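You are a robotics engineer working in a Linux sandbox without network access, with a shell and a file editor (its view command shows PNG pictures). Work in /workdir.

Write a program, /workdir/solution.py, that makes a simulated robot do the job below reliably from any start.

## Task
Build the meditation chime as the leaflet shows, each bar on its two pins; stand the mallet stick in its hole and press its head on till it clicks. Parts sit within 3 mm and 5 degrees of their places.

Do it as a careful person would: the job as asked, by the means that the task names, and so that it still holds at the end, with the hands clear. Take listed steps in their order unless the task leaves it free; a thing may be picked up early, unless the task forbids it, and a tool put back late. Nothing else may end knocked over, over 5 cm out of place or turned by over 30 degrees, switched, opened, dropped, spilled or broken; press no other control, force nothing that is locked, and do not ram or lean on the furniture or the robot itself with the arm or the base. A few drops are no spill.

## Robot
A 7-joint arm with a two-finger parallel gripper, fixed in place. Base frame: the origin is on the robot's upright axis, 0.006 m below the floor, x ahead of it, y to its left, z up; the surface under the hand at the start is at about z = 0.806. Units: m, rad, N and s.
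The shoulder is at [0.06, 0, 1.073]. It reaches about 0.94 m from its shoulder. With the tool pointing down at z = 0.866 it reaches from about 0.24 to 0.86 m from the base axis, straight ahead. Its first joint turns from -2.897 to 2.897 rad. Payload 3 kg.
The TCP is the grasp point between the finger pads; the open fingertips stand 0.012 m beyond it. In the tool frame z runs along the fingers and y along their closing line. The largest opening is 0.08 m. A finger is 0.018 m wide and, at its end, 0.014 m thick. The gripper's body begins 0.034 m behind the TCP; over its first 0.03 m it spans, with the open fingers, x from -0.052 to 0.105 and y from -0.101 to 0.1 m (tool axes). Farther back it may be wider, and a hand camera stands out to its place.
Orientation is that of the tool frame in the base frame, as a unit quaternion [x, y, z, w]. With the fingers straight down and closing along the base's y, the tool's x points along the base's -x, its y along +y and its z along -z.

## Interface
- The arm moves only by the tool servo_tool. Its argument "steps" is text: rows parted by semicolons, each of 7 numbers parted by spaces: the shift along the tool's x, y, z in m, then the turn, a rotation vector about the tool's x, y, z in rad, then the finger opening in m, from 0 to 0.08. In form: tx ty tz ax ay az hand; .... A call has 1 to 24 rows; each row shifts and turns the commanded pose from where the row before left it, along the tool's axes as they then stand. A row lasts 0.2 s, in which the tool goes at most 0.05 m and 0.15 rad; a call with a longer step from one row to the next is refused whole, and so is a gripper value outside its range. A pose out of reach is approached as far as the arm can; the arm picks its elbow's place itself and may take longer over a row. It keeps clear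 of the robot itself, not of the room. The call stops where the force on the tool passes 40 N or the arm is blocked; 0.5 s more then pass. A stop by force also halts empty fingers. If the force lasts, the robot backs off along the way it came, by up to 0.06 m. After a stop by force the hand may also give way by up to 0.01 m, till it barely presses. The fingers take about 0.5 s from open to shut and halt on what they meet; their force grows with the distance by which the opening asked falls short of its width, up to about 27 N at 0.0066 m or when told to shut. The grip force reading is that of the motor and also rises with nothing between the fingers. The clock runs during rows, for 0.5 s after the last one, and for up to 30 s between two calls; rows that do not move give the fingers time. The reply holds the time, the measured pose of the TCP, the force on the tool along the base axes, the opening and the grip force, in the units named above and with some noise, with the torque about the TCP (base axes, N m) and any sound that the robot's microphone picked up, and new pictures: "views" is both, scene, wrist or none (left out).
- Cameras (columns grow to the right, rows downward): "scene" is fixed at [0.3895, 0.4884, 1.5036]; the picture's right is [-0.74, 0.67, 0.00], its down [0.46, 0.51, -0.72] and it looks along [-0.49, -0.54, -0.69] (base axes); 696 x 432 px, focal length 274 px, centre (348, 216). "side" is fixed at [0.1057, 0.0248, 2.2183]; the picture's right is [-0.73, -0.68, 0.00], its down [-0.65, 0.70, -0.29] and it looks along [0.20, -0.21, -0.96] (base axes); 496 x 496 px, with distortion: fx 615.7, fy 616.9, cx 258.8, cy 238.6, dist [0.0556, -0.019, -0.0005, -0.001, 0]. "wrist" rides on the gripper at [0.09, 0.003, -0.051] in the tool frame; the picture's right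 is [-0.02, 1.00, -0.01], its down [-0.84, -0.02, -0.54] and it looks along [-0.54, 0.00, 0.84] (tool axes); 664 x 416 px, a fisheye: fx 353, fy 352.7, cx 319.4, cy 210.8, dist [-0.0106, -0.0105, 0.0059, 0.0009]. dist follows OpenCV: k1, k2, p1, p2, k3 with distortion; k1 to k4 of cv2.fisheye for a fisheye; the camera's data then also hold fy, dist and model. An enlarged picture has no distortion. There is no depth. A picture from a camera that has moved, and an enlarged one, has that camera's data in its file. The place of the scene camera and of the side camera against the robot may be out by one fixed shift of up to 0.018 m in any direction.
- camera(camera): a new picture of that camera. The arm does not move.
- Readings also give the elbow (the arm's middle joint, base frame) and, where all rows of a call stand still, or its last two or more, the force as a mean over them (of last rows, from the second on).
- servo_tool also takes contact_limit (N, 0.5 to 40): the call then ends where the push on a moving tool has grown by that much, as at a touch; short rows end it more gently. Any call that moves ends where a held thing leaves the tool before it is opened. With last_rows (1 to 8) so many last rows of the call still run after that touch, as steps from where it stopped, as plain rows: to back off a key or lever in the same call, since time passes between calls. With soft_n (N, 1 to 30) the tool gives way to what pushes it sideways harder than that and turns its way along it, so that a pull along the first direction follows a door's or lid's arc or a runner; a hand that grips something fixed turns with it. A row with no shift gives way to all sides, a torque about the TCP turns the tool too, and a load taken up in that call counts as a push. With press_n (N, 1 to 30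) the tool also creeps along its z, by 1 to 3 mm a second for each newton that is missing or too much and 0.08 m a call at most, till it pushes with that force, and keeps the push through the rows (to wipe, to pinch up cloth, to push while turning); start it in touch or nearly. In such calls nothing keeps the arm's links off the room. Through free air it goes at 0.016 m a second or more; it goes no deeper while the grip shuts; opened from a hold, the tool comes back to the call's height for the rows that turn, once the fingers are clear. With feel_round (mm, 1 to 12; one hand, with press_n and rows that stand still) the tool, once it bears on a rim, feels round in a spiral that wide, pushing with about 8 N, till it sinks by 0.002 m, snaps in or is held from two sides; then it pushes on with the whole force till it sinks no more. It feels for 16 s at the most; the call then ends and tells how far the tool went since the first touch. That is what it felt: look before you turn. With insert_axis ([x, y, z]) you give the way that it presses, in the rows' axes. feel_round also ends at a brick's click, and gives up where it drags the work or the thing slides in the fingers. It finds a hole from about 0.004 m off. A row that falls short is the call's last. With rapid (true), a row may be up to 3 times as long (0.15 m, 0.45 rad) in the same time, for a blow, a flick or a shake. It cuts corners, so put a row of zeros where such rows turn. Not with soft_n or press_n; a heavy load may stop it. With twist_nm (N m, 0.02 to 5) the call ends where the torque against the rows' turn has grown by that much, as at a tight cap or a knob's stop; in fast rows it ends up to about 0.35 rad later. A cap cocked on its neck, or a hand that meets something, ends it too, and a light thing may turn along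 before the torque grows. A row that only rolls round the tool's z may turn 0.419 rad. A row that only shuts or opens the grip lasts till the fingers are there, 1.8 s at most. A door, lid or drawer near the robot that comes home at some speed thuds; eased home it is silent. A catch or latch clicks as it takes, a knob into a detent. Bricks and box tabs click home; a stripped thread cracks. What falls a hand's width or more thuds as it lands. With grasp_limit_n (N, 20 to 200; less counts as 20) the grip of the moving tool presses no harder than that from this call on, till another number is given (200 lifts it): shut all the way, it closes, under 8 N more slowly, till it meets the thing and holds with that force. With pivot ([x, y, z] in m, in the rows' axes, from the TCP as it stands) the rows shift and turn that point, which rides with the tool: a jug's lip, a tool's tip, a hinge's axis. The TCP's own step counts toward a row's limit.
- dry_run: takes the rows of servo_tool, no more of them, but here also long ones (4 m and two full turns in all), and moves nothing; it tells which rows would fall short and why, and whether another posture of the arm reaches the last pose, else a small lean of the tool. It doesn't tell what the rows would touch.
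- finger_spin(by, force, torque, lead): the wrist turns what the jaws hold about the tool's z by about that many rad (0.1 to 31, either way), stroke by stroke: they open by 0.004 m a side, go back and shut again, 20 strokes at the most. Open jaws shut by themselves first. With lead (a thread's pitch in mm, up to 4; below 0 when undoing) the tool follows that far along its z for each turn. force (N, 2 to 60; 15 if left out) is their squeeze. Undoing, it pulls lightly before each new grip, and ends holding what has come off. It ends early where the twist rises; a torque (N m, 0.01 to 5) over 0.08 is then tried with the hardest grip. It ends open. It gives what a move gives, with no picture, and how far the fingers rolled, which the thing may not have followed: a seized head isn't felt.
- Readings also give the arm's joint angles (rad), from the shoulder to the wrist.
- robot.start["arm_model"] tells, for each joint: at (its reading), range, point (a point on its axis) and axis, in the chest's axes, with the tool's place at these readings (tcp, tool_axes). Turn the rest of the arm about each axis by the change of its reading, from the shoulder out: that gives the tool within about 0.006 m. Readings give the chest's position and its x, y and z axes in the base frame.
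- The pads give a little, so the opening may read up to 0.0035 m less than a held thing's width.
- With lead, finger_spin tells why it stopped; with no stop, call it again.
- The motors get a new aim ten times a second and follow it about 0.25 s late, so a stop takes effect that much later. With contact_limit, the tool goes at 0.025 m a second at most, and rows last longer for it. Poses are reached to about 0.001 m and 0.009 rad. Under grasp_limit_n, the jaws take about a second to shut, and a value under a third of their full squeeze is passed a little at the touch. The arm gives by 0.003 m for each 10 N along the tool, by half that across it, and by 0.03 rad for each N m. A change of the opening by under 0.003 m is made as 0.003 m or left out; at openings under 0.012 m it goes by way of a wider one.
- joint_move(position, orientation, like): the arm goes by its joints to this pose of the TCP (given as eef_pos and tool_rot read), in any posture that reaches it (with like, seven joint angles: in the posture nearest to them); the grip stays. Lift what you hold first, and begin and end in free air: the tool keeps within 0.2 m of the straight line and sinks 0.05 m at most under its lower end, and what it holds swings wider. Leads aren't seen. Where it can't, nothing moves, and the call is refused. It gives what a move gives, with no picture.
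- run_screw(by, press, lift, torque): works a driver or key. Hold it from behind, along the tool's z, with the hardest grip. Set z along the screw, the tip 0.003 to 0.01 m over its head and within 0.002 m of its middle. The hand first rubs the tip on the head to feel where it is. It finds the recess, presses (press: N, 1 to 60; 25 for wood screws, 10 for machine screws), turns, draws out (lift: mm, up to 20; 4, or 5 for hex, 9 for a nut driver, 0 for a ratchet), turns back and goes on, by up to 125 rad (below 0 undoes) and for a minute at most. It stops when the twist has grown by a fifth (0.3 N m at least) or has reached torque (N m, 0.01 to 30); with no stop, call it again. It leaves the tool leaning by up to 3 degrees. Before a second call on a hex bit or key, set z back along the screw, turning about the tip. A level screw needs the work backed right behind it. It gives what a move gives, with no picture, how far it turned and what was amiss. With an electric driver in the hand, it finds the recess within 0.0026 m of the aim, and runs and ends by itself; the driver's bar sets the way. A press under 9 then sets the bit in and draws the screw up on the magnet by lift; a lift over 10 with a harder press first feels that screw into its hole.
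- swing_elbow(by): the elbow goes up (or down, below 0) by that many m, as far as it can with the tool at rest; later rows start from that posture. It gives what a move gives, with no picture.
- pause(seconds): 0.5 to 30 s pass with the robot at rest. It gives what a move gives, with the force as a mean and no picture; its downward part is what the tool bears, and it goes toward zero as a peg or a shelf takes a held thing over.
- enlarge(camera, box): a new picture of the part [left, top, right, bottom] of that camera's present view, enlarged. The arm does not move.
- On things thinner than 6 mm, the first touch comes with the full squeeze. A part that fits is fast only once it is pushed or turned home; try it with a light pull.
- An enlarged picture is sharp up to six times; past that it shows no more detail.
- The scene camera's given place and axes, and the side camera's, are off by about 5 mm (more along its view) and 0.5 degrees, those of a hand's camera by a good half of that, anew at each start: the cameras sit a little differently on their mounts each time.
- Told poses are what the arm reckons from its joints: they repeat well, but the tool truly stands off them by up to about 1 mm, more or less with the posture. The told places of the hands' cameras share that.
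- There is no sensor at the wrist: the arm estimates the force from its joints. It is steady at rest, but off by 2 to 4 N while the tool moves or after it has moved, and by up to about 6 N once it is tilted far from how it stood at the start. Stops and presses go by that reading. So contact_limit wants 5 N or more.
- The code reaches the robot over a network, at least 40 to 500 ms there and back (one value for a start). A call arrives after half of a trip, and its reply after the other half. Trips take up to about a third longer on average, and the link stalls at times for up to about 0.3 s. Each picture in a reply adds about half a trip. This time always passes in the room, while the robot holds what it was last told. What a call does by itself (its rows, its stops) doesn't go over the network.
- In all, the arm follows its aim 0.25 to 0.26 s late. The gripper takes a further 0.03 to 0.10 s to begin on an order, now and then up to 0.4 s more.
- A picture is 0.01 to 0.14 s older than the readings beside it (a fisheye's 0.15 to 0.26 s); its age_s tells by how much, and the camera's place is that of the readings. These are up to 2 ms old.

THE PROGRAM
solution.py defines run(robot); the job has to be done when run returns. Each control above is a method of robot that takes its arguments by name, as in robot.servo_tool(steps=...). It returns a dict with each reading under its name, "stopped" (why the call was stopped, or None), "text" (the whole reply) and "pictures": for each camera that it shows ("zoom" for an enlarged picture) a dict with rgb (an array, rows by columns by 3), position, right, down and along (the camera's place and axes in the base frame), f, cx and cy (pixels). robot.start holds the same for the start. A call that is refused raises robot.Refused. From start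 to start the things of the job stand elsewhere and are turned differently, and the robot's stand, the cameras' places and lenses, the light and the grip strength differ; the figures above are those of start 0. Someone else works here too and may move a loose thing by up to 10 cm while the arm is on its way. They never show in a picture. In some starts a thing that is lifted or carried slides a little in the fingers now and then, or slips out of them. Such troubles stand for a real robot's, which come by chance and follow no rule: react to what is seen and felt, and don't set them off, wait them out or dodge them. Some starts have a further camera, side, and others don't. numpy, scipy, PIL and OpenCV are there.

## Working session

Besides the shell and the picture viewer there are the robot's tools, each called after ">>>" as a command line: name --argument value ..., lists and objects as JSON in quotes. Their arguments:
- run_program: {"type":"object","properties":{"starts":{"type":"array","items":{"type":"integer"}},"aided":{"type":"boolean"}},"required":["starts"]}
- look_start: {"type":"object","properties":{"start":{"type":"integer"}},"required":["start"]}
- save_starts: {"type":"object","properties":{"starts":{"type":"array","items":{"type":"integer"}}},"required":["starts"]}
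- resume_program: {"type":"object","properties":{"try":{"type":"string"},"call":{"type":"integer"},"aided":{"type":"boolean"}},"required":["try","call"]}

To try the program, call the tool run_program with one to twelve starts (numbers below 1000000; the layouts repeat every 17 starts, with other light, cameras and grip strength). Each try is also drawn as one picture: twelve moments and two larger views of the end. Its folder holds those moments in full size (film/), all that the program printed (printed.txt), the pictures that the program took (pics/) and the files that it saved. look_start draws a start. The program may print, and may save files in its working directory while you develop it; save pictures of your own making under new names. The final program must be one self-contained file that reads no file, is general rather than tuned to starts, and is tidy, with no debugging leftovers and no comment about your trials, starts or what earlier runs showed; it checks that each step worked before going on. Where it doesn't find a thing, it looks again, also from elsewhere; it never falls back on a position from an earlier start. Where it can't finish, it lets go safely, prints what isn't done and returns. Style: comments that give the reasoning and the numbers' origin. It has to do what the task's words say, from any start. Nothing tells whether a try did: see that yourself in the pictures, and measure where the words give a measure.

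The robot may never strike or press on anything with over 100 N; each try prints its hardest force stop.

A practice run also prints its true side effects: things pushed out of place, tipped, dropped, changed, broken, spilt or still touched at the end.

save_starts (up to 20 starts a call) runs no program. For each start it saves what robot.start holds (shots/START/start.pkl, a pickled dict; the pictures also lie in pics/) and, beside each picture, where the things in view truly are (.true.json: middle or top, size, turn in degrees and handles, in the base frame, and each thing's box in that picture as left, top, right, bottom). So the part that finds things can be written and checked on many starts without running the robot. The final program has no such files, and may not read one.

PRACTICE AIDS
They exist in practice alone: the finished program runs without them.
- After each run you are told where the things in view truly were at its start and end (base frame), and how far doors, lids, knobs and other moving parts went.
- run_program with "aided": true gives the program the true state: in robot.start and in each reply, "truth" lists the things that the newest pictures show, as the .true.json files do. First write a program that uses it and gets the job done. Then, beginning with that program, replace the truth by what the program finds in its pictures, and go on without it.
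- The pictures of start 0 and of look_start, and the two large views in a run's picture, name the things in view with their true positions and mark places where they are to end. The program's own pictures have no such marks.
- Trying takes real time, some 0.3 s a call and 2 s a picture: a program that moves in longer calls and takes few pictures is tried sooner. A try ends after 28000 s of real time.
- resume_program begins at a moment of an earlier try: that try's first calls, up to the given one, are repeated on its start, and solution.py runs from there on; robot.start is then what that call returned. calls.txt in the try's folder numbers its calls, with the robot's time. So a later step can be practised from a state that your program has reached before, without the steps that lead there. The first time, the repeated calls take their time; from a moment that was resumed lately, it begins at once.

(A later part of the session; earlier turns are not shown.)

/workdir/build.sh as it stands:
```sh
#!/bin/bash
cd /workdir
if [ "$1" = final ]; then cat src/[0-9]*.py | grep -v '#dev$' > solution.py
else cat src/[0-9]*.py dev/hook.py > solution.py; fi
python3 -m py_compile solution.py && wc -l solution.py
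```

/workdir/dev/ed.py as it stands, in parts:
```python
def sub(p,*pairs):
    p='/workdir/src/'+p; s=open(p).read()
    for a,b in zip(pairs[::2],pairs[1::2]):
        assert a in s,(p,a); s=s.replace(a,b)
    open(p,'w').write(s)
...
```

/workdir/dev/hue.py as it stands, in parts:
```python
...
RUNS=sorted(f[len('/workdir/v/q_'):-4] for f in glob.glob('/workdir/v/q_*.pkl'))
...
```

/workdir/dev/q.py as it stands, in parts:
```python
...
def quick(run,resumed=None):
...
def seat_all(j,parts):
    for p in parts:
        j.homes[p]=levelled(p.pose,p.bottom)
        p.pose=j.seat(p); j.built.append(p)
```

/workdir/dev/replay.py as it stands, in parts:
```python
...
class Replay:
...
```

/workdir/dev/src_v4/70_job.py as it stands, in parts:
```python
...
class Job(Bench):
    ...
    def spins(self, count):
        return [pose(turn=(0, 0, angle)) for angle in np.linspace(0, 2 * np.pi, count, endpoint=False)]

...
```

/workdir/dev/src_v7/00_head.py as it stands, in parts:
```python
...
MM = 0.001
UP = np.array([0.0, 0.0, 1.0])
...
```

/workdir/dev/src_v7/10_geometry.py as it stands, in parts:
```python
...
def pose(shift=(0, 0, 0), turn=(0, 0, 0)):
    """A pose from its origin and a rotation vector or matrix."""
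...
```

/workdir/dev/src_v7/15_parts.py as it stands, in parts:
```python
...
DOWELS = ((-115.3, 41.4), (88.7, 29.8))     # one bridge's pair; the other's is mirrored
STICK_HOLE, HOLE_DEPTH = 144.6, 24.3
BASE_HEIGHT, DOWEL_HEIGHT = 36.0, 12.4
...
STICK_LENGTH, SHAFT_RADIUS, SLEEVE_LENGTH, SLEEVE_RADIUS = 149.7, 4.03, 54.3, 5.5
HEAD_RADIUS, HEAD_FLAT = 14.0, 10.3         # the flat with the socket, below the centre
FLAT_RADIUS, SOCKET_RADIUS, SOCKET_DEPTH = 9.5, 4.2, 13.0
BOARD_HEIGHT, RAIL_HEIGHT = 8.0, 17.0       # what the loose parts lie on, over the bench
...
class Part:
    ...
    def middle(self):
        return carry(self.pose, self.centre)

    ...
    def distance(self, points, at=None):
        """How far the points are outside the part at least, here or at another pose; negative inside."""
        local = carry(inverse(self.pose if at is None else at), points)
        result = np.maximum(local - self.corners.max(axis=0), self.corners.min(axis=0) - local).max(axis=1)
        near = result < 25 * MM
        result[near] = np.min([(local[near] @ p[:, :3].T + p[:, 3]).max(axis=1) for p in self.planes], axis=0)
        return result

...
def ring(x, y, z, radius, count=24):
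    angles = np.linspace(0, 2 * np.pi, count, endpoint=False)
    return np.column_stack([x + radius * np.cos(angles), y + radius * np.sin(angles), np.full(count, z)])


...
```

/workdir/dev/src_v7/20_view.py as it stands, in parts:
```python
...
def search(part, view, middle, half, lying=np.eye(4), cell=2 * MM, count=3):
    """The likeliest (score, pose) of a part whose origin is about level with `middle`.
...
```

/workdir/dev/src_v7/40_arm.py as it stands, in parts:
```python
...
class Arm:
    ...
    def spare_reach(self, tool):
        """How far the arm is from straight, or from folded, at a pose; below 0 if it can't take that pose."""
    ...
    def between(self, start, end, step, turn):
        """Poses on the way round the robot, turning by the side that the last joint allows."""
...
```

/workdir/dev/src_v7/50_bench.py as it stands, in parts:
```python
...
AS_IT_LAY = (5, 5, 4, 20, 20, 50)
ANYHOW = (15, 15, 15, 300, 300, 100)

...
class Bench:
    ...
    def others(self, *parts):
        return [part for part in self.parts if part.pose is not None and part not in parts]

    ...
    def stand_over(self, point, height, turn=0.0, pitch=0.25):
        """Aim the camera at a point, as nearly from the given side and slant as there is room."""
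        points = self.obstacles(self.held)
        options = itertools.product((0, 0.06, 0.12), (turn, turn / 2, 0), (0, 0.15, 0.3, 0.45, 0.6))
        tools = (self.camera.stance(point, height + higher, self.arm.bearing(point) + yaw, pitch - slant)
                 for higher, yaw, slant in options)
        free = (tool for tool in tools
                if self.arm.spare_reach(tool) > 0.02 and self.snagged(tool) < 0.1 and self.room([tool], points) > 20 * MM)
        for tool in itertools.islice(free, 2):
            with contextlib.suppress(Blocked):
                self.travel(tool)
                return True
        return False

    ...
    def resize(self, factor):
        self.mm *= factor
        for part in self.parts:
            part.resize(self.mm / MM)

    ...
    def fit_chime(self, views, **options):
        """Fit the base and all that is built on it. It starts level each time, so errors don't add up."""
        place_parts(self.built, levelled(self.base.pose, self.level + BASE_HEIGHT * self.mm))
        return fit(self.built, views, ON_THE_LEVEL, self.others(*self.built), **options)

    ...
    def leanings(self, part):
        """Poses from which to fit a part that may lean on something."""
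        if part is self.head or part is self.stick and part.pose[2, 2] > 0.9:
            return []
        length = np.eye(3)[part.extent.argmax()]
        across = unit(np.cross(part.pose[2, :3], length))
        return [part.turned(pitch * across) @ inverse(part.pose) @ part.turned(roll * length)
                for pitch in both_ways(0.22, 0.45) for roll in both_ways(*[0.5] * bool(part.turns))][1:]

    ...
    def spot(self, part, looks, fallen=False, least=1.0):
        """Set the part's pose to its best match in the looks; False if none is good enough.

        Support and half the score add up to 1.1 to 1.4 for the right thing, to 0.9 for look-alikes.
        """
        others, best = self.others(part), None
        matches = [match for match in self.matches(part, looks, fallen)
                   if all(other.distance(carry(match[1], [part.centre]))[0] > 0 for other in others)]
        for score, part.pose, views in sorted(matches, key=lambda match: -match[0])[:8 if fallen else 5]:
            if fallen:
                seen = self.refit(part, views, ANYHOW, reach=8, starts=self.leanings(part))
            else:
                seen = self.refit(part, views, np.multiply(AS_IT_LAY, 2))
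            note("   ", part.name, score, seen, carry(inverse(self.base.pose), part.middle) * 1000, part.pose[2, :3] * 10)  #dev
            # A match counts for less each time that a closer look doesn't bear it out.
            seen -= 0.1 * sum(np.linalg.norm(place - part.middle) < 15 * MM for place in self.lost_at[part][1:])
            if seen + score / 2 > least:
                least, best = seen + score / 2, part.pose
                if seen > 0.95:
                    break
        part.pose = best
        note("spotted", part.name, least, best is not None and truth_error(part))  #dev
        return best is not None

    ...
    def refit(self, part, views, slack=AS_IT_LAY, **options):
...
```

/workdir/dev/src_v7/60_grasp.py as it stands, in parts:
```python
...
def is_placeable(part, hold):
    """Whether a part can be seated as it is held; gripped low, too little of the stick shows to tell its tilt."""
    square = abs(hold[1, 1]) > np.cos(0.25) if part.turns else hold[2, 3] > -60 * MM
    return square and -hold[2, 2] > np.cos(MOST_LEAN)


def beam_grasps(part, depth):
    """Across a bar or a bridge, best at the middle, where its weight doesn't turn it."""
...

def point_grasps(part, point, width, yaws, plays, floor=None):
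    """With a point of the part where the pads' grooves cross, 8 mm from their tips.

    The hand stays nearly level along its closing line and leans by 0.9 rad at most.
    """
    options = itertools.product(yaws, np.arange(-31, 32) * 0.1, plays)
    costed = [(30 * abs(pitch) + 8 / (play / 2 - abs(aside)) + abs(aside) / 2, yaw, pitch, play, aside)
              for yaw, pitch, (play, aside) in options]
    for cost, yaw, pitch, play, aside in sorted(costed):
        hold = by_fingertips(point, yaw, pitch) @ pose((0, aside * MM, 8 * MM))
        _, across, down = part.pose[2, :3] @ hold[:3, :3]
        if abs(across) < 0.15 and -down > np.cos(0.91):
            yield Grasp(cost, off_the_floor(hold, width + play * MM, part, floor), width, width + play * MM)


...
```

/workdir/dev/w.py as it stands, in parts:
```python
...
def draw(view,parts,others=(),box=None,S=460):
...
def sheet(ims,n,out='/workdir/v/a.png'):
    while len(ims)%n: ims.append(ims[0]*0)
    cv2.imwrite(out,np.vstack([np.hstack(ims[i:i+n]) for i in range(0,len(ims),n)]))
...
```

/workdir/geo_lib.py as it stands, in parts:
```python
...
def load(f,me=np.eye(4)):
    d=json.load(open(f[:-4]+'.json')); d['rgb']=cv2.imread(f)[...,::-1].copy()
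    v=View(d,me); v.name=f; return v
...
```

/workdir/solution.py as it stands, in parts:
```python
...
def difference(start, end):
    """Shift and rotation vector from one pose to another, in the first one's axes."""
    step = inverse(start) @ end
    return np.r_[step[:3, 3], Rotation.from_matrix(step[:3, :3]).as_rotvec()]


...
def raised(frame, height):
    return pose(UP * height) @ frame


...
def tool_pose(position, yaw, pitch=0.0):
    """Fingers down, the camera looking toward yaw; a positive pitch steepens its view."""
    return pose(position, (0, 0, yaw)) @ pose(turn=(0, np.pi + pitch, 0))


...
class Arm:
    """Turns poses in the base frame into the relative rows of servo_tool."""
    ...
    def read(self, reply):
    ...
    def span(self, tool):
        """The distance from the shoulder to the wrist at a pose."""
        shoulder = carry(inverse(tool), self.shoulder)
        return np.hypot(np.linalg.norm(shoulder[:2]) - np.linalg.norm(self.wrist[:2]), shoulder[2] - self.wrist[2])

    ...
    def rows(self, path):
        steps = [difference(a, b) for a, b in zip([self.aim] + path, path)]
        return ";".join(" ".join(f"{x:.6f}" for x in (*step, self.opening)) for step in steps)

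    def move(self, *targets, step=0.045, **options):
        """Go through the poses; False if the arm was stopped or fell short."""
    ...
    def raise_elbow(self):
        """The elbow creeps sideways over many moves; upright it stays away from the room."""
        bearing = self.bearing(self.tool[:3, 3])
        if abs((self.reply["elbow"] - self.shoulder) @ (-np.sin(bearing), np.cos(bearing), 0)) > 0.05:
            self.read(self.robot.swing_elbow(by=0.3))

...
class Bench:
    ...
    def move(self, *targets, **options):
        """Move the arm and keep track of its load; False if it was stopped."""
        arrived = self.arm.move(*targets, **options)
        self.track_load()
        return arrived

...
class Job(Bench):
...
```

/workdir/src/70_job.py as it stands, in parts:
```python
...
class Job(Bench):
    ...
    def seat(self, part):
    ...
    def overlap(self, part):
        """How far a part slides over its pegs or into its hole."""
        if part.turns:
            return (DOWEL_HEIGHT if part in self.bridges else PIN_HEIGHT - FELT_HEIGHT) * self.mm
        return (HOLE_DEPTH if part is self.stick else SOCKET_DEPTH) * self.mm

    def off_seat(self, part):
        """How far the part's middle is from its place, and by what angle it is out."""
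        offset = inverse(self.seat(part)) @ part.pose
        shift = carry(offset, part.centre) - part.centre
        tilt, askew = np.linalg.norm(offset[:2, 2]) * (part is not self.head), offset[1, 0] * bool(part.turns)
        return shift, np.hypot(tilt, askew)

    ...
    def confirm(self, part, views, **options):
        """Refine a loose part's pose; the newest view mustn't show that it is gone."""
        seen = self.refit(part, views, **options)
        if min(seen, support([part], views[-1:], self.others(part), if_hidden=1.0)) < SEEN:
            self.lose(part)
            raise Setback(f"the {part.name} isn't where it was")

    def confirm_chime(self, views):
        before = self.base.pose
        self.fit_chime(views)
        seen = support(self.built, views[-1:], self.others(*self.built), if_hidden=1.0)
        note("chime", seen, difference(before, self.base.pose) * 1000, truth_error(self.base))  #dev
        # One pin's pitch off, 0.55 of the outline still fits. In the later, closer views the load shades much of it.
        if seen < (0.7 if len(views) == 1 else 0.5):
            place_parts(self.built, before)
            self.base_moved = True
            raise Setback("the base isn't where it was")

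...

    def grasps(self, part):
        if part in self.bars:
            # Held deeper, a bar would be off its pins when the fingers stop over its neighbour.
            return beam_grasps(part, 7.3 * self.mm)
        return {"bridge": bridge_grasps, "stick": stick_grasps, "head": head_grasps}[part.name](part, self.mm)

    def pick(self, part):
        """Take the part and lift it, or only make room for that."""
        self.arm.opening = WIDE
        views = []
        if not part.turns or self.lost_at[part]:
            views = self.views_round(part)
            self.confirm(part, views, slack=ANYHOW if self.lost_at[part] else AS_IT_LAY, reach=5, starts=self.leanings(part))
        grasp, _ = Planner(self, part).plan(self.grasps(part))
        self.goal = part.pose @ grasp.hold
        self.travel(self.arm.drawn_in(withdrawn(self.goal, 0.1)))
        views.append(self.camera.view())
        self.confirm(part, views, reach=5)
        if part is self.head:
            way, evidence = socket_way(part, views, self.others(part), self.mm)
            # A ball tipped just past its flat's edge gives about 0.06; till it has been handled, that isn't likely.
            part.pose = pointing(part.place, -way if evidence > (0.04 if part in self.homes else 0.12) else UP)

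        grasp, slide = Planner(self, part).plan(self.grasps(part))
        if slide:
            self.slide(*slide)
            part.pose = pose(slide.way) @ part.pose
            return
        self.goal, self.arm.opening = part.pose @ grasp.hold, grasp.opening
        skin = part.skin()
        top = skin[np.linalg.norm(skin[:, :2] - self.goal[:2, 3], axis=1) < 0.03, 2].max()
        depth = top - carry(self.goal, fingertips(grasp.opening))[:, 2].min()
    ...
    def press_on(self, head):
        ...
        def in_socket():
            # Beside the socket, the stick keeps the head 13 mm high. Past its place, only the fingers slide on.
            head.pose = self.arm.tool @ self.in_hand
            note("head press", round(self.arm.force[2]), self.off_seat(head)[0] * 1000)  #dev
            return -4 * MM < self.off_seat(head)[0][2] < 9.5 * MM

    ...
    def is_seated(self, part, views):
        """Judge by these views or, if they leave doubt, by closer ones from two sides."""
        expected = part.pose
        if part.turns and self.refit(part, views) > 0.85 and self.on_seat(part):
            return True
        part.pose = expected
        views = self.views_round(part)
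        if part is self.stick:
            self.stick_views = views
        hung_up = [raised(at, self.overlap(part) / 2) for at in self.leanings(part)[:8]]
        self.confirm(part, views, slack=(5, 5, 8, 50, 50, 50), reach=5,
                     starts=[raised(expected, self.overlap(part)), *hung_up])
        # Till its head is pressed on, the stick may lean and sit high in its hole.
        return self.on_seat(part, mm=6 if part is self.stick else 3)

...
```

View /workdir/v/a.png

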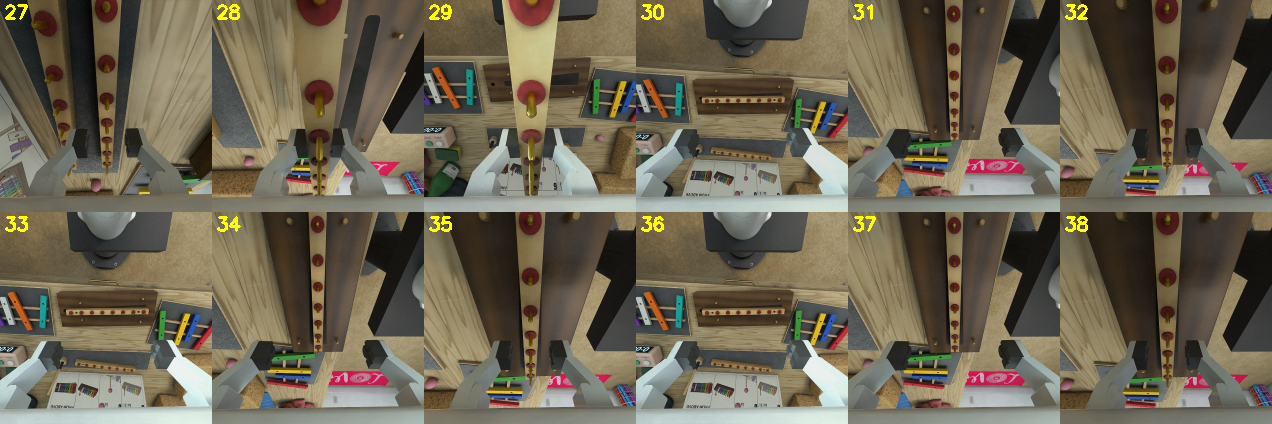

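```bash
cd /workdir && cat src/40_arm.py; python3 -c "
import pickle,numpy as np
for r in ('060_start310','060_start308','060_start302','059_start306'):
    s,_=pickle.load(open(f'runs/{r}/calls.pkl','rb')); print(r,s['chest position'],np.round(s['arm_model']['joints'][1]['point'],3) if 'joints' in s['arm_model'] else s['arm_model'].keys())
print([j['range'] for j in s['arm_model']['joints']])"; grep -A1 "out of reach" runs/060_start310/log.txt | head -4 | cut -c1-200
```

```text
# ---------------------------------------------------------------------------
# The arm and its camera
# ---------------------------------------------------------------------------

def tool_pose(position, yaw, pitch=0.0):
    """Fingers down, the camera looking toward yaw; a positive pitch steepens its view."""
    return pose(position, (0, 0, yaw)) @ pose(turn=(0, np.pi + pitch, 0))


def backed(tool, distance):
    return tool @ pose((0, 0, -distance))


class Arm:
    """Turns poses in the base frame into the relative rows of servo_tool."""

    def __init__(self, robot):
        self.robot = robot
        self.heard_click = False
        self.read(robot.start)
        self.aim = self.tool
        self.opening = WIDE
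        model = robot.start["arm_model"]
        self.shoulder, elbow, wrist = np.add(robot.start["chest position"], model["point"])[[1, 3, 5]]
        self.wrist, self.forearm = carry(inverse(self.tool), wrist), make_forearm()
        self.length = np.linalg.norm(elbow - self.shoulder) + np.linalg.norm(wrist - elbow)
        # The stated reach ends 7 mm short of the straight arm; as much again is the margin.
        self.reach = self.length - 14 * MM
        # With the fingers down, the last joint reads the arm's bearing less the tool's yaw.
        # A lean adds to that reading, so 0.25 rad are kept in hand at both ends.
        self.mid_twist = -np.mean(model["range"][6])
        self.most_twist = np.ptp(model["range"][6]) / 2 - 0.25

    def read(self, reply):
        self.reply = reply
        self.tool = pose(reply["eef_pos"], Rotation.from_quat(reply["tool_rot"]).as_matrix())
        self.gap = reply["finger_gap"]
        self.force = np.array(reply["force"])  #dev
        # A push fit snaps as it goes home, and pops as it comes undone.
        heard = str(reply.get("heard"))
        self.heard_click = "pop" not in heard and (self.heard_click or "snap" in heard or "click" in heard)

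    def bearing(self, point):
        return heading(point - self.shoulder)

    def to_polar(self, tool):
        """Radius, bearing, height, yaw from the wrist's mid-range, and lean off straight down."""
        place = tool[:3, 3]
        axis = np.cross(-UP, tool[:3, 2])
        lean = unit(axis) * np.arctan2(np.linalg.norm(axis), -tool[2, 2])
        yaw = heading(pose(turn=-lean)[:3, :3] @ -tool[:3, 0])
        twist = wrap(yaw - self.bearing(place) - self.mid_twist)
        return np.r_[np.linalg.norm((place - self.shoulder)[:2]), self.bearing(place), place[2], twist, lean]

    def from_polar(self, polar):
        radius, bearing, height, twist = polar[:4]
        place = np.r_[self.shoulder[:2] + radius * np.array([np.cos(bearing), np.sin(bearing)]), height]
        return pose(place, polar[4:]) @ tool_pose((0, 0, 0), twist + bearing + self.mid_twist)

    def span(self, tool):
        """The distance from the shoulder to the wrist at a pose."""
        shoulder = carry(inverse(tool), self.shoulder)
        return np.hypot(np.linalg.norm(shoulder[:2]) - np.linalg.norm(self.wrist[:2]), shoulder[2] - self.wrist[2])

    def spare_reach(self, tool):
        """How far the arm is from straight, or from folded, at a pose; below 0 if it can't take that pose."""
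        radius, _, _, twist = self.to_polar(tool)[:4]
        if radius < 0.2 or abs(twist) > self.most_twist:
            return -1.0
        span = self.span(tool)
        # With the elbow at its stop, the wrist is 0.2 m from the shoulder.
        return min(self.reach - span, span - 0.21)

    def forearm_room(self, tool, points):
        """How far the forearm stays from the points at a tool pose, less 15 mm for a leaning elbow."""
        wrist = hub = carry(tool, self.wrist * UP)
        for _ in range(2):
            back = self.shoulder - wrist
            rise = np.sqrt(max(self.length ** 2 - back @ back, 0)) / 2
            elbow = wrist + back / 2 + rise * unit(UP - back * back[2] / (back @ back))
            # The wrist sits off the tool's axis toward the upper arm, even with hand and forearm in line.
            left = unit(np.cross(tool[:3, 2], (elbow + 2 * self.shoulder) / 3 - hub))
            wrist = hub + np.cross(left, tool[:3, 2]) * np.linalg.norm(self.wrist[:2])
        along = unit(elbow - wrist)
        at = pose(wrist, np.column_stack([np.cross(left, along), left, along]))
        return self.forearm.distance(points, at).min(initial=1) - 15 * MM

    def drawn_in(self, tool):
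        """The pose, brought toward the robot if it is too far out."""
        polar = self.to_polar(tool)
        polar[0] -= np.clip(1.2 * (self.span(tool) - self.reach), 0, 0.1)
        return self.from_polar(polar)

    def between(self, start, end, step, turn):
        """Poses on the way round the robot, turning by the side that the last joint allows."""
        first, last = self.to_polar(start), self.to_polar(end)
        change = last - first
        length = np.linalg.norm(change[:3] * (1, max(first[0], last[0]), 1))
        angle = abs(change[1] + change[3]) + np.linalg.norm(change[4:])
        count = int(max(length / step, angle / turn)) + 1
        return [self.from_polar(polar) for polar in np.linspace(first, last, count + 1)[1:]]

    def rows(self, path):
        steps = [difference(a, b) for a, b in zip([self.aim] + path, path)]
        return ";".join(" ".join(f"{x:.6f}" for x in (*step, self.opening)) for step in steps)

    def move(self, *targets, step=0.045, **options):
        """Go through the poses; False if the arm was stopped or fell short."""
        path = [self.aim]
        for target in targets:
            # A still row lets the arm, which follows 0.25 s late, catch up at each corner.
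            path += self.between(path[-1], target, step, 0.14) + [target]
        for first in range(1, len(path), MAX_ROWS):
            chunk = path[first:first + MAX_ROWS]
            self.read(self.robot.servo_tool(steps=self.rows(chunk), **options))
            if self.reply["stopped"] or "out of reach" in self.reply["text"]:
                note("move ended", str(self.reply["stopped"])[:70], difference(chunk[-1], self.tool) * 1000, self.force)  #dev
                self.aim = self.got_to([self.aim] + chunk)
                return False
            self.aim = chunk[-1]
        return True

    def got_to(self, path):
        """The arm's aim after a stop: as far along the path as the tool got, unless it left the path."""
        if "is now the measured one" in self.reply["text"]:
            return self.tool
        poses = [at for a, b in zip(path, path[1:]) for at in (a, *self.between(a, b, 0.3 * MM, 0.004))]
        gaps = [np.linalg.norm((at - self.tool) * (0.1, 0.1, 0.1, 1)) for at in poses]
        return poses[np.argmin(gaps)] if min(gaps) < 3 * MM else self.tool

    def correct_aim(self):
        """In free air poses are reached to 1 mm and 0.009 rad; beyond that the reckoned aim has drifted."""
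        target, error = self.aim, difference(self.aim, self.tool)
        if np.linalg.norm(error[:3]) > 1.8 * MM or np.linalg.norm(error[3:]) > 0.012:
            note("off aim", error * 1000)  #dev
            self.aim = self.tool
            self.move(target)

    def settle(self, target):
        """Reach a nearby pose to about half of the motors' step; False if something is in the way.

        The aim keeps the correction, so a straight move from it stays on the line.
        """
        aim = target
        for _ in range(5):
            if not self.move(aim, step=0.005, contact_limit=TOUCH):
                return False
            shift = target[:3, 3] - self.tool[:3, 3]
            turn = self.tool[:3, :3] @ difference(self.tool, target)[3:]
            shift, turn = shift * (abs(shift) > 0.55 * MM), turn * (abs(turn) > 0.0052)
            if not shift.any() and not turn.any():
                break
            aim = pose(self.aim[:3, 3] + np.clip(0.8 * shift, -MM, MM), 0.8 * turn) @ pose(turn=self.aim[:3, :3])
        note("settled", _, difference(target, self.tool) * 1000)  #dev
        return True

    def press(self, way, pushes, enough=lambda: False):
        """Push along a way with one force and lean after another, 2 s each; the aim creeps on with the tool.

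        The arm gives like a spring, by 0.3 mm for each N. That makes what is asked beyond
        the 30 N of press_n, and is why a firm push is eased off before anything else is done.
        """
        def push(force, target):
            path = self.between(self.aim, target, MM, 0.04) + [target] * 9
            axis = way @ self.aim[:3, :3]
            self.read(self.robot.servo_tool(steps=self.rows(path[:10]), press_n=force, insert_axis=axis.tolist()))
            self.aim = path[9]

        before, straight = self.tool, self.aim
        for force, lean in pushes:
            push(min(force, 30), pose(straight[:3, 3], lean) @ pose(turn=straight[:3, :3]))
            if enough():
                break
        if force > 30:
            self.read(self.robot.servo_tool(steps=self.rows([pose(way * (force - 30) * 0.3 * MM) @ self.aim] * 6)))
            note("firm", self.force)  #dev
        if force > TOUCH:
            push(LIGHT, self.aim)
        self.aim = pose((self.tool - before)[:3, 3]) @ self.aim

    def shift(self, by, **options):
        return self.move(pose(by) @ self.aim, **options)

    def grip(self, opening):
        self.opening = float(np.clip(opening, 0, WIDE))
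        self.read(self.robot.servo_tool(steps=self.rows([self.aim] * 3)))

    def raise_elbow(self):
        """The elbow creeps sideways over many moves; upright it stays away from the room."""
        bearing = self.bearing(self.tool[:3, 3])
        if abs((self.reply["elbow"] - self.shoulder) @ (-np.sin(bearing), np.cos(bearing), 0)) > 0.05:
            self.read(self.robot.swing_elbow(by=0.3))

    def unwind(self):
        """Passing upright, the upper arm can leave joints 1 and 3 half a turn round, near their ends.

        They are turned back high up, where the upper arm is upright again and the tool stays put meanwhile.
        """
        if abs(self.reply["joint angles"][2]) < 1.7:
            return
        _, bearing, height, twist = self.to_polar(self.aim)[:4]
        above = self.from_polar(np.r_[0.55, bearing, self.shoulder[2] + 0.17, twist, 0, 0, 0])
        if self.move(self.drawn_in(raised(self.aim, above[2, 3] - height)), above):
            like = [bearing, 0, 0, self.reply["joint angles"][3], 0, self.reply["joint angles"][5], -twist - self.mid_twist]
            turn = Rotation.from_matrix(above[:3, :3]).as_quat()
            self.read(self.robot.joint_move(position=above[:3, 3].tolist(), orientation=turn.tolist(), like=like))
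            note("unwound", np.array(self.reply["joint angles"]))  #dev


class Camera:
    """The hand camera."""

    def __init__(self, arm):
        self.arm = arm
        self.lens = arm.robot.start["pictures"]["wrist"]
        self.size = np.array(np.shape(self.lens["rgb"])[1::-1])
        self.mount = inverse(arm.tool) @ told_pose(self.lens)
        self.mount_error = np.eye(4)

    def enlarge(self, box):
        reply = self.arm.robot.enlarge(camera="wrist", box=[int(edge) for edge in box])
        return View(reply["pictures"]["zoom"], self.mount_error, make_hand(self.arm.gap, self.arm.tool))

    def wide_view(self):
        return self.enlarge((0, 0, *self.size))

    def view(self, point=None, share=1.0):
        """A square round a point, or round the middle; its side is a share of the picture's height."""
        side, middle = int(self.size[1] * share), self.size / 2
        if point is not None:
            ray = unit(carry(inverse(self.arm.tool @ self.mount), point))
            middle = unit(ray[:2]) * np.arccos(ray[2]) * self.lens["f"] + (self.lens["cx"], self.lens["cy"])
        corner = np.int32(np.clip(middle - side / 2, 0, self.size - side))
        return self.enlarge((*corner, *(corner + side)))

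    def stance(self, point, height, yaw, pitch):
        """The tool pose from which the camera, that high above a point, looks at it."""
        tool = tool_pose((0, 0, 0), yaw, pitch)
        camera = tool @ self.mount
        return pose(point - carry(camera, (0, 0, -height / camera[2, 2]))) @ tool


060_start310 [0.0001, -0.0002, 1.0729] dict_keys(['at', 'range', 'point', 'axis', 'slides', 'tcp', 'tool_axes'])
060_start308 [-0.0001, -0.0001, 1.0729] dict_keys(['at', 'range', 'point', 'axis', 'slides', 'tcp', 'tool_axes'])
060_start302 [-0.0, -0.0001, 1.0729] dict_keys(['at', 'range', 'point', 'axis', 'slides', 'tcp', 'tool_axes'])
059_start306 [0.0001, -0.0, 1.073] dict_keys(['at', 'range', 'point', 'axis', 'slides', 'tcp', 'tool_axes'])
c148 p42 t307   > servo_tool None {'out of reach, approached as far as the arm can': "row 20 (row 20: the arm would meet the robot's body; short by 0.004 m and 0.0 rad)"} [-1.8, -1.4, 0.5] 0.08
c148 p42 t307 move ended None [-83.6 -103.6 69.0 -58.1 46.9 -110.9] [-1.8 -1.4 0.5]Traceback (most recent call last):
  File "<string>", line 5, in <module>
    print([j['range'] for j in s['arm_model']['joints']])
                               ~~~~~~~~~~~~~~^^^^^^^^^^
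KeyError: 'joints'
```

```bash
cd /workdir; grep -E " p30 " runs/060_start310/log.txt | head -2 | cut -c1-60; ./build.sh; cat >> solution.py <<'E'

def run(robot):
    import pickle as pk
    r=robot.servo_tool(steps="0 0 0 0 0 0 0.08"); r.update(_ST); robot.start=r
    a=Arm.__new__(Arm); a.__dict__.update(_A); a.robot=robot; a.read(robot.servo_tool(steps="0 0 0 0 0 0 0.08")); a.aim=a.tool
    np.set_printoptions(precision=2,suppress=True,linewidth=200)
    for yaw in (np.pi/2,0):
        a.move(raised(a.aim,0.05),tool_pose((0.42,0,1.0),yaw),tool_pose((0.42,0,0.91),yaw))
        for x in (0.37,0.35,0.33,0.31,0.29,0.27):
            t=tool_pose((x,0,0.91),yaw); ok=a.move(t,step=0.01)
            print(x,round(a.span(t),3),ok,difference(t,a.tool)*1000//1,np.array(a.reply['joint angles']),np.array(a.reply['elbow']),str(a.reply.get('out of reach, approached as far as the arm can',''))[:110])
            if not ok:
                d=robot.dry_run(steps=a.rows([tool_pose((0.30,0,0.87),yaw)])); print(d['text'][:400]); break
        a.move(tool_pose((0.42,0,0.95),yaw)); a.raise_elbow()
E
python3 - <<'E'
exec(open('/workdir/dev/q.py').read())
a=Job(Replay('/workdir/runs/060_start310')).arm
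d={k:(v.tolist() if hasattr(v,'tolist') else v) for k,v in a.__dict__.items() if k in('heard_click','opening','shoulder','wrist','length','reach','mid_twist','most_twist')}
open('/workdir/solution.py','a').write(f'_ST={{}}\n_A={{k:np.array(v) if isinstance(v,list) else v for k,v in {d}.items()}}\n'); print(a.robot.start['arm_model']['range'],d)
E
```

```text
c86 p30 t179 plan 14.86 1.71 [-0.0 0.0 -3.3] [0.0 0.0 -57.3]
c86 p30 t179 travel at 327.72
2134 solution.py
[[-2.86234, 2.86234], [-1.72788, 1.72788], [-2.86234, 2.86234], [0.10472, 3.03687], [-2.86234, 2.86234], [-0.57596, 3.12414], [-3.64774, 2.07694]] {'heard_click': False, 'opening': 0.08, 'shoulder': [0.0601, -0.0002, 1.0729], 'wrist': [0.04580000000000001, -0.0751, -0.20700000000000007], 'length': 0.719318586709508, 'reach': 0.705318586709508, 'mid_twist': 0.7854000000000001, 'most_twist': 2.61234}
```

>>> resume_program --try "060_start310" --call 86

```text
start 310: the program ran to its end; ended at 211 s after 19 calls; force stops 0; side effects: none; picture: runs/061_start310/film.png
truly, at the start (base frame, m): chime base middle [0.421, -0.02, 0.821], turned -92.0 degrees; pin bridge middle [0.593, -0.008, 0.821], turned 87.0 degrees; pin bridge middle [0.644, -0.004, 0.821], turned -100.0 degrees; chime bar middle [0.474, 0.407, 0.817], turned 71.0 degrees; chime bar middle [0.375, -0.311, 0.817], turned 101.0 degrees; chime bar middle [0.453, 0.297, 0.817], turned -94.0 degrees; chime bar middle [0.436, 0.216, 0.817], turned -83.0 degrees; chime bar middle [0.376, -0.232, 0.817], turned -104.0 degrees; chime bar middle [0.445, 0.337, 0.817], turned 84.0 degrees; chime bar middle [0.374, -0.409, 0.817], turned 102.0 degrees; chime bar middle [0.371, -0.358, 0.817], turned 90.0 degrees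; mallet stick middle [0.611, -0.193, 0.88], turned 29.0 degrees; mallet head middle [0.638, 0.271, 0.808], turned 164.0 degrees; bar board middle [0.451, 0.311, 0.804], turned -99.0 degrees; pink shorts middle [0.476, 0.76, 0.827], its own corners (two of the hem, then the upper outer ends) [[0.525, 0.743, 0.797], [0.522, 0.863, 0.797], [0.412, 0.886, 0.8], [0.377, 0.75, 0.801]], the middle of its top edge [0.459, 0.838, 0.797], 17% lying open
truly, at the end (base frame, m): chime base middle [0.362, 0.003, 0.821], turned -89.0 degrees; pin bridge middle [0.362, 0.003, 0.851], turned 91.0 degrees; pin bridge middle [0.644, -0.004, 0.821], turned -100.0 degrees; chime bar middle [0.474, 0.407, 0.817], turned 71.0 degrees; chime bar middle [0.375, -0.311, 0.817], turned 101.0 degrees; chime bar middle [0.453, 0.297, 0.817], turned -94.0 degrees; chime bar middle [0.436, 0.216, 0.817], turned -83.0 degrees; chime bar middle [0.376, -0.232, 0.817], turned -104.0 degrees; chime bar middle [0.445, 0.337, 0.817], turned 84.0 degrees; chime bar middle [0.374, -0.409, 0.817], turned 102.0 degrees; chime bar middle [0.371, -0.358, 0.817], turned 90.0 degrees; mallet stick middle [0.611, -0.193, 0.88], turned 29.0 degrees; mallet head middle [0.638, 0.271, 0.808], turned 164.0 degrees; bridge board middle [0.621, -0.01, 0.81], turned -93.0 degrees; middle bench drawer middle [0.517, -0.024, 0.664], slid to 0.0 (shut 0.0, open 0.36); bar board middle [0.451, 0.311, 0.804], turned -99.0 degrees
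truly, parts that move: middle bench drawer slides from 0 (shut) to 360 (open) mm: 0 at the start, 0 to 0 on the way, 0 at the end; add key slides from 0 (shut) to 2 (open) mm: -0 at the start, -0 to -0 on the way, -0 at the end; start key slides from 0 (shut) to 2 (open) mm: -0 at the start, -0 to -0 on the way, -0 at the end
0.37 0.226 True [ 0.  0. -1. -2. -2. -1.] [ 0.24 -0.44 -0.3   2.99 -0.23  0.59 -1.42] [ 0.   -0.04  1.39] 
0.35 0.207 True [ 0.  0. -1. -2. -2. -1.] [ 0.49 -0.59 -0.66  3.03 -0.56  0.68 -1.19] [-0.02 -0.1   1.37] 
0.33 0.187 True [ 0.  0.  0. -1. -3. -1.] [ 0.8  -0.97 -1.1   3.03 -1.04  1.02 -0.88] [-0.05 -0.22  1.28] 
0.31 0.168 False [  0. -20.   0.  -1.  -3.  -1.] [ 0.8  -0.97 -1.1   3.03 -1.04  1.02 -0.88] [-0.05 -0.22  1.28] row 1 (row 1: the arm would meet the robot's body; short by 0.007 m and 0.0 rad)
would fall short: row 1 (row 1: the arm would meet the robot's body; short by 0.05 m and 0.0 rad; another posture of the arm reaches the last pose)
0.37 0.226 True [-1.  0.  0.  1.  0.  3.] [-0.12 -0.43  0.15  2.99  0.11  0.57 -0.07] [0.   0.02 1.39] 
0.35 0.207 True [0. 0. 0. 1. 0. 3.] [-0.46 -0.57  0.62  3.03  0.53  0.66 -0.35] [-0.02  0.09  1.37] 
0.33 0.187 True [-1.  0.  0.  1.  0.  5.] [-0.8  -0.95  1.1   3.03  1.03  1.   -0.68] [-0.05  0.22  1.29] 
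0.31 0.168 True [-3.  0.  0.  0.  3.  5.] [-0.99 -1.72  1.39  3.03  1.41  1.74 -0.88] [-0.04  0.31  1.04] 
0.29 0.149 False [-23.   0.   0.   0.   3.   5.] [-0.99 -1.72  1.39  3.03  1.41  1.74 -0.88] [-0.04  0.31  1.04] row 1 (row 1: joint 2, 4 at its end (1 is at the shoulder); short by 0.009 m and 0.0 rad)
would fall short: row 1 (row 1: joint 2, 4 at its end (1 is at the shoulder); short by 0.038 m and 0.0 rad; another posture of the arm reaches the last pose)
```

```bash
cd /workdir && python3 - <<'E'
import sys; sys.path.insert(0,'dev')
from ed import *
sub('40_arm.py','''        # With the elbow at its stop, the wrist is 0.2 m from the shoulder.
        return min(self.reach - span, span - 0.21)''','''        # The elbow is at its stop at 0.21 m; for a little less, it swings aside.
        return min(self.reach - span, span - 0.195)''')
between('70_job.py','''    def grasps(self, part):''','''    def pick(self, part):''','''    def grasps(self, part):
        def reaches_seat(hold):
            return any(self.arm.spare_reach(self.seat(part) @ spin @ hold) > 10 * MM for spin in spins(part.turns or 4))

        ways = {"bridge": bridge_grasps, "stick": stick_grasps, "head": head_grasps}.get(part.name, bar_grasps)
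        return (grasp for grasp in ways(part, self.mm) if not is_placeable(part, grasp.hold) or reaches_seat(grasp.hold))

''')
sub('60_grasp.py','''def point_grasps(''','''def bar_grasps(bar, mm):
    """Held deeper, a bar would be off its pins when the fingers stop over its neighbour."""
    return beam_grasps(bar, 7.3 * mm)


def point_grasps(''')
sub('50_bench.py','self.arm.spare_reach(tool) > 0.02 and','self.arm.spare_reach(tool) > 0.025 and')
E
grep -n -A12 "def grasps" src/70_job.py | head -14
./P 060_start307 44 45 | cut -c1-170 | head -14; ./P 060_start307 100 113 | grep -E "in hand|is on|lowered|seat|refit" | cut -c1-110 | awk '!/lowered/||(++n%6==1)' | head -40;  python3 p.py 060_start307 6 0.32 44 45 46 103 107 109
```

```text
101:    def grasps(self, part):
102-        def reaches_seat(hold):
103-            return any(self.arm.spare_reach(self.seat(part) @ spin @ hold) > 10 * MM for spin in spins(part.turns or 4))
104-
105-        ways = {"bridge": bridge_grasps, "stick": stick_grasps, "head": head_grasps}.get(part.name, bar_grasps)
106-        return (grasp for grasp in ways(part, self.mm) if not is_placeable(part, grasp.hold) or reaches_seat(grasp.hold))
107-
108-    def pick(self, part):
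109-        """Take the part and lift it, or only make room for that."""
110-        self.arm.opening = WIDE
111-        views = []
112-        if not part.turns or self.lost_at[part]:
113-            views = self.views_round(part)
p44 refit orange bar 1.00 [-0.6 1.6 1.0 3.1 7.2 2.2] 
p44 plan 4.45 4.45 [-0.0 0.4 6.3] [0.0 -3.5 -57.2] -29.50 35.48
p44 travel at 131.69
p44 off aim [-1.3 0.5 1.2 -1.3 2.1 -0.5]
p45 refit orange bar 1.00 [-0.0 -0.0 -0.3 4.3 -2.7 -0.1] 
p45 move ended row 11: touch [0.3 0.5 -3.0 3.2 -2.1 1.3] [-2.6 0.9 -0.3]
p45 at grasp [0.3 -0.5 -2.9 -0.2 -4.6 1.5] [-2.6 0.9 -0.3] 35.10
p45   > servo_tool row 1: the force on the tool passed its limit at 40 N (the readings are from after the stop); the commanded pose is 
p45 gripped 18.30 21.01 0.00 [-1.2 0.7 -0.2]
p45 SETBACK the orange bar slipped out of the fingers
p45 travel at 230.72
p45 off aim [1.1 0.9 -1.4 5.1 -4.7 0.6]
p100 refit stick 0.96 [-0.0 0.2 0.0 -1.2 -1.0 8.9] 
p101 refit stick 0.96 [0.1 -0.2 0.2 -0.3 -1.4 30.2] 
p102 refit stick 0.90 [-0.1 -0.5 -0.5 2.5 -3.3 -0.0] 
p102 in hand [0.3 -0.6 -14.1] [2.6 -3.0 -1000.0]
p103 refit stick 0.97 [0.0 0.1 0.0 0.9 2.3 -0.0] 
p103 in hand [0.3 -0.4 -14.2] [0.2 -3.5 -1000.0]
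p103 lowered [-0.0 0.6 25.0] [-0.8 -0.4 0.2]
p104 refit stick 0.96 [-0.0 -0.1 0.1 -1.5 0.5 -0.0] 
p104 in hand [0.3 -0.5 -14.2] [-0.0 -2.0 -1000.0]
p104 is on? [1.4 0.5 -2.3] 0.00 0.06
p107 refit stick 0.74 [1.5 0.2 25.8 2.8 5.6 -3.8] 
p107 on seat? stick [1.1 0.4 25.8] 0.36
p109 refit stick 0.69 [-0.4 0.3 -1.0 -5.6 -2.0 3.3] 
p110 refit stick 0.72 [-1.8 -1.1 -9.2 -3.7 10.3 -25.5] 
p111 refit stick 0.78 [-0.7 -0.2 -1.5 -8.9 24.6 50.7] 
p112 refit stick 0.86 [0.1 -0.1 3.4 -19.5 34.4 0.0] 
p112 in hand [-0.6 -0.1 -18.0] [-37.3 3.8 -999.3]
p113 refit stick 0.80 [0.1 -0.2 2.1 -16.5 17.1 -0.0] 
p113 refit stick 0.95 [-1.5 -0.6 -5.5 30.1 -72.1 -0.5] 
p113 in hand [1.2 -0.1 -12.6] [40.9 5.7 -999.1]
p113 lowered [0.2 -0.7 29.4] [-0.1 0.7 0.1]
p113 lowered [-0.4 0.9 29.6] [-2.1 0.9 -0.8]
```

View /workdir/v/a.png

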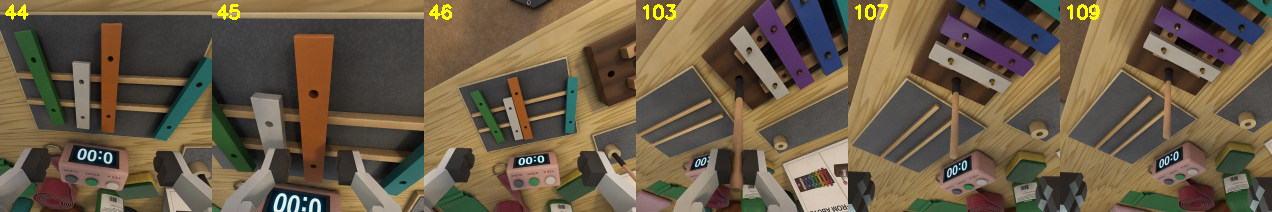

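```bash
cd /workdir && python3 - <<'E'
import sys; sys.path.insert(0,'dev')
from ed import *
sub('70_job.py','''        self.confirm(part, views, reach=5)
''','''        self.confirm(part, views, reach=5)
        self.measure_neighbours(part, views)
''','''    def confirm_chime(self, views):
''','''    def measure_neighbours(self, part, views):
        """Seen from afar, their heights can be 10 mm off, which is too rough for a finger to pass by."""
        for other in self.others(part, self.stick, self.head, *self.built):
            before = other.pose
            if other.distance(part.middle[None])[0] < 50 * MM and self.refit(other, views, FROM_AFAR, reach=5) < 0.8:
                other.pose = before

    def confirm_chime(self, views):
''')
sub('50_bench.py','np.multiply(AS_IT_LAY, 2)','FROM_AFAR','''ANYHOW = (''','''FROM_AFAR = (10, 10, 8, 40, 40, 100)
ANYHOW = (''')
E
cat > dev/sj.py <<'E'
exec(open('/workdir/dev/hue.py').read())
for run in ['060_start307','060_start304','060_start305']+[r for r in RUNS if r[:3] in('036','059','023')]:
    L=open(f'/workdir/runs/{run}/log.txt').read(); m=re.search(r'p(\d+) \S+ on seat\? stick',L)
    if not m: continue
    j,view=quick(run); n=int(m[1]); V=[view(n-1),view(n)]; seat_all(j,[*j.bridges,*j.bars]); j.fit_chime(V); s=j.stick; out=[]
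    for mark in (0,1):
        s.drawing=(s.drawing[0],[ring(0,0,SLEEVE_LENGTH-STICK_LENGTH,SHAFT_RADIUS)]*mark); s.resize(j.mm/MM)
        for up in (0,.025):
            s.pose=raised(j.seat(s),up); seen=j.refit(s,V,(5,5,8,50,50,50),reach=5); out.append(f'{seen:.2f}@{j.off_seat(s)[0][2]*1000:.1f}')
    print(run[9:],*out)
E
python3 dev/sj.py
```

```text
307 0.87@-2.1 0.73@26.2 0.72@-2.4 0.68@26.2
304 0.97@-1.6 0.77@13.8 0.97@-2.1 0.72@10.9
305 0.95@-2.6 0.68@25.3 0.96@-2.5 0.62@24.0
22 0.99@-2.5 0.71@19.7 0.99@-2.5 0.65@17.9
26 0.96@-1.4 0.71@16.0 0.96@-1.4 0.73@15.7
30 0.95@-2.7 0.54@23.7 0.96@-2.7 0.62@15.1
32 0.98@-0.0 0.75@12.8 0.93@-0.1 0.76@9.2
33 0.95@-2.8 0.59@19.8 0.96@-2.9 0.60@16.2
38 0.98@-1.8 0.77@12.1 0.98@-2.0 0.72@11.7
204 0.93@-1.9 0.70@25.0 0.94@-1.9 0.65@24.8
209 0.97@-2.6 0.83@17.0 0.98@-2.7 0.78@16.0
213 0.97@-2.0 0.72@20.6 0.97@-1.9 0.71@17.4
215 0.98@-2.5 0.68@25.3 0.98@-2.5 0.65@17.2
217 0.96@-2.4 0.75@20.9 0.96@-2.4 0.73@18.5
218 0.97@-2.1 0.62@25.8 0.97@-2.1 0.76@10.1
300 0.95@-1.2 0.66@18.4 0.97@-1.2 0.71@12.4
301 0.93@0.1 0.69@23.4 0.94@-0.2 0.74@18.8
303 0.98@-1.1 0.68@21.6 0.99@-1.1 0.63@21.3
306 0.92@-2.6 0.70@18.7 0.93@-2.6 0.64@15.8
309 0.97@-2.3 0.61@22.1 0.97@-2.3 0.62@16.7
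```

```bash
cd /workdir && python3 - <<'E'
exec(open('/workdir/dev/q.py').read())
j,view=quick('060_start307'); V=[view(106),view(107)]; seat_all(j,[*j.bridges,*j.bars]); s=j.stick; s.pose=j.seat(s)
print(j.refit(s,V,(5,5,8,50,50,50),reach=5), j.off_seat(s))
j.fit_chime(V); s.pose=j.seat(s); print(j.refit(s,V,(5,5,8,50,50,50),reach=5), j.off_seat(s))
sheet([draw(v,P,box=(180,190,320),S=330) for v in V for P in ([],[s])],4)
E
```

```text
0.7657142857142858 (array([ 0.,  0., -0.]), np.float64(0.02419019306929926))
0.9527649769585254 (array([ 0., -0., -0.]), np.float64(0.004879524720149083))
```

View /workdir/v/a.png

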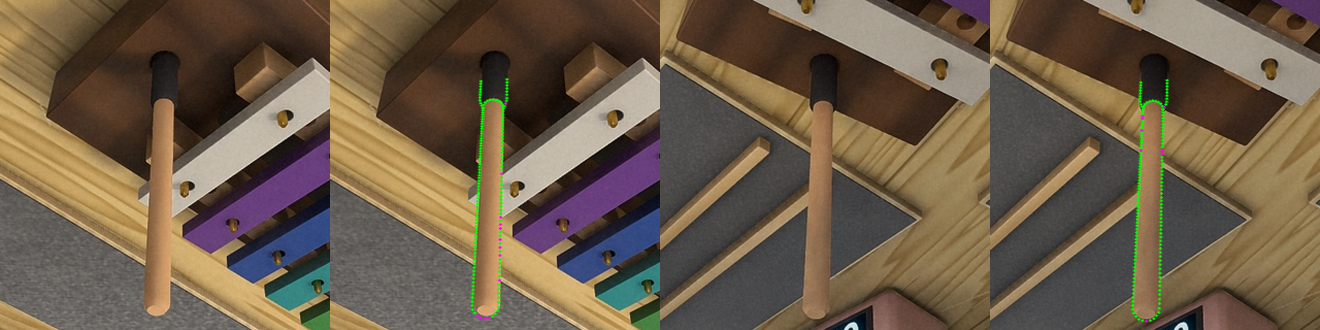

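```bash
cd /workdir && for r in runs/0{59,60}_*; do grep -h -m1 "on seat? head" $r/log.txt | sed 's/.*head //'; done | tr '\n' ' '; echo; for r in runs/0{59,60}_*; do grep -h "head press" $r/log.txt | sed 's/.*press //; s/\[\S* \S* /:/; s/\]//' | tr -d ' ' | tr '\n' ' '; echo -n '| '; done
python3 - <<'E'
import sys; sys.path.insert(0,'dev')
from ed import *
sub('15_parts.py','144.6, 24.3','144.6, 25.8')
sub('50_bench.py','''        if part is self.head or part is self.stick and part.pose[2, 2] > 0.9:
            return []
''','''        if part is self.head:
            return []
        if part is self.stick and part.pose[2, 2] > 0.9:
            foot = -UP * STICK_LENGTH * self.mm
            return [part.pose @ pose(foot, 0.02 * spin[:3, 0]) @ pose(-foot) for spin in spins(4)]
''')
sub('70_job.py','''        hung_up = [raised(at, self.overlap(part) / 2) for at in self.leanings(part)[:8]]
        self.confirm(part, views, slack=(5, 5, 8, 50, 50, 50), reach=5,
                     starts=[raised(expected, self.overlap(part)), *hung_up])
''','''        # A bar or a bridge that leans hangs on one of its pegs.
        leaning = [raised(at, self.overlap(part) / 2 * bool(part.turns)) for at in self.leanings(part)[:8]]
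        self.confirm(part, views, slack=(5, 5, 8, 50, 50, 50), reach=5,
                     starts=[raised(expected, self.overlap(part)), *leaning])
''')
E
```

```text
[-0.1 -0.2 0.4] 0.00 [-0.5 0.4 0.9] 0.00 [-0.1 -0.4 0.7] 0.00 [-0.8 -0.3 0.3] 0.00 [-0.1 0.2 0.5] 0.00 [0.1 -0.2 0.4] 0.00 [-0.1 -1.3 0.3] 0.00 [-1.7 -1.2 0.7] 0.00 [1.7 1.0 0.5] 0.00 [-0.8 0.6 1.0] 0.00 
5:6.9 20:1.2 | 5:7.9 13:1.5 | 5:8.1 18:2.2 | 4:7.4 21:1.3 | 5:6.9 19:1.1 | | 4:7.1 20:1.1 | 4:7.9 22:2.1 | 6:7.8 19:2.1 | 5:7.9 18:2.1 | 3:7.0 19:1.7 | | 
```

```bash
cd /workdir && python3 - <<'E'
import sys; sys.path.insert(0,'dev')
from ed import *
sub('15_parts.py','FLAT_RADIUS, SOCKET_RADIUS, SOCKET_DEPTH = 9.5, 4.2, 13.0','SOCKET_RADIUS, SOCKET_DEPTH = 4.2, 11.2')
sub('70_job.py','keeps the head 13 mm high','keeps the head 11 mm high','return -4 * MM < self.off_seat(head)[0][2] < 9.5 * MM','return -5.5 * MM < self.off_seat(head)[0][2] < 8 * MM')
E
./build.sh; rm -rf dev/src_v8; cp -r src dev/src_v8
```

```text
2153 solution.py
```

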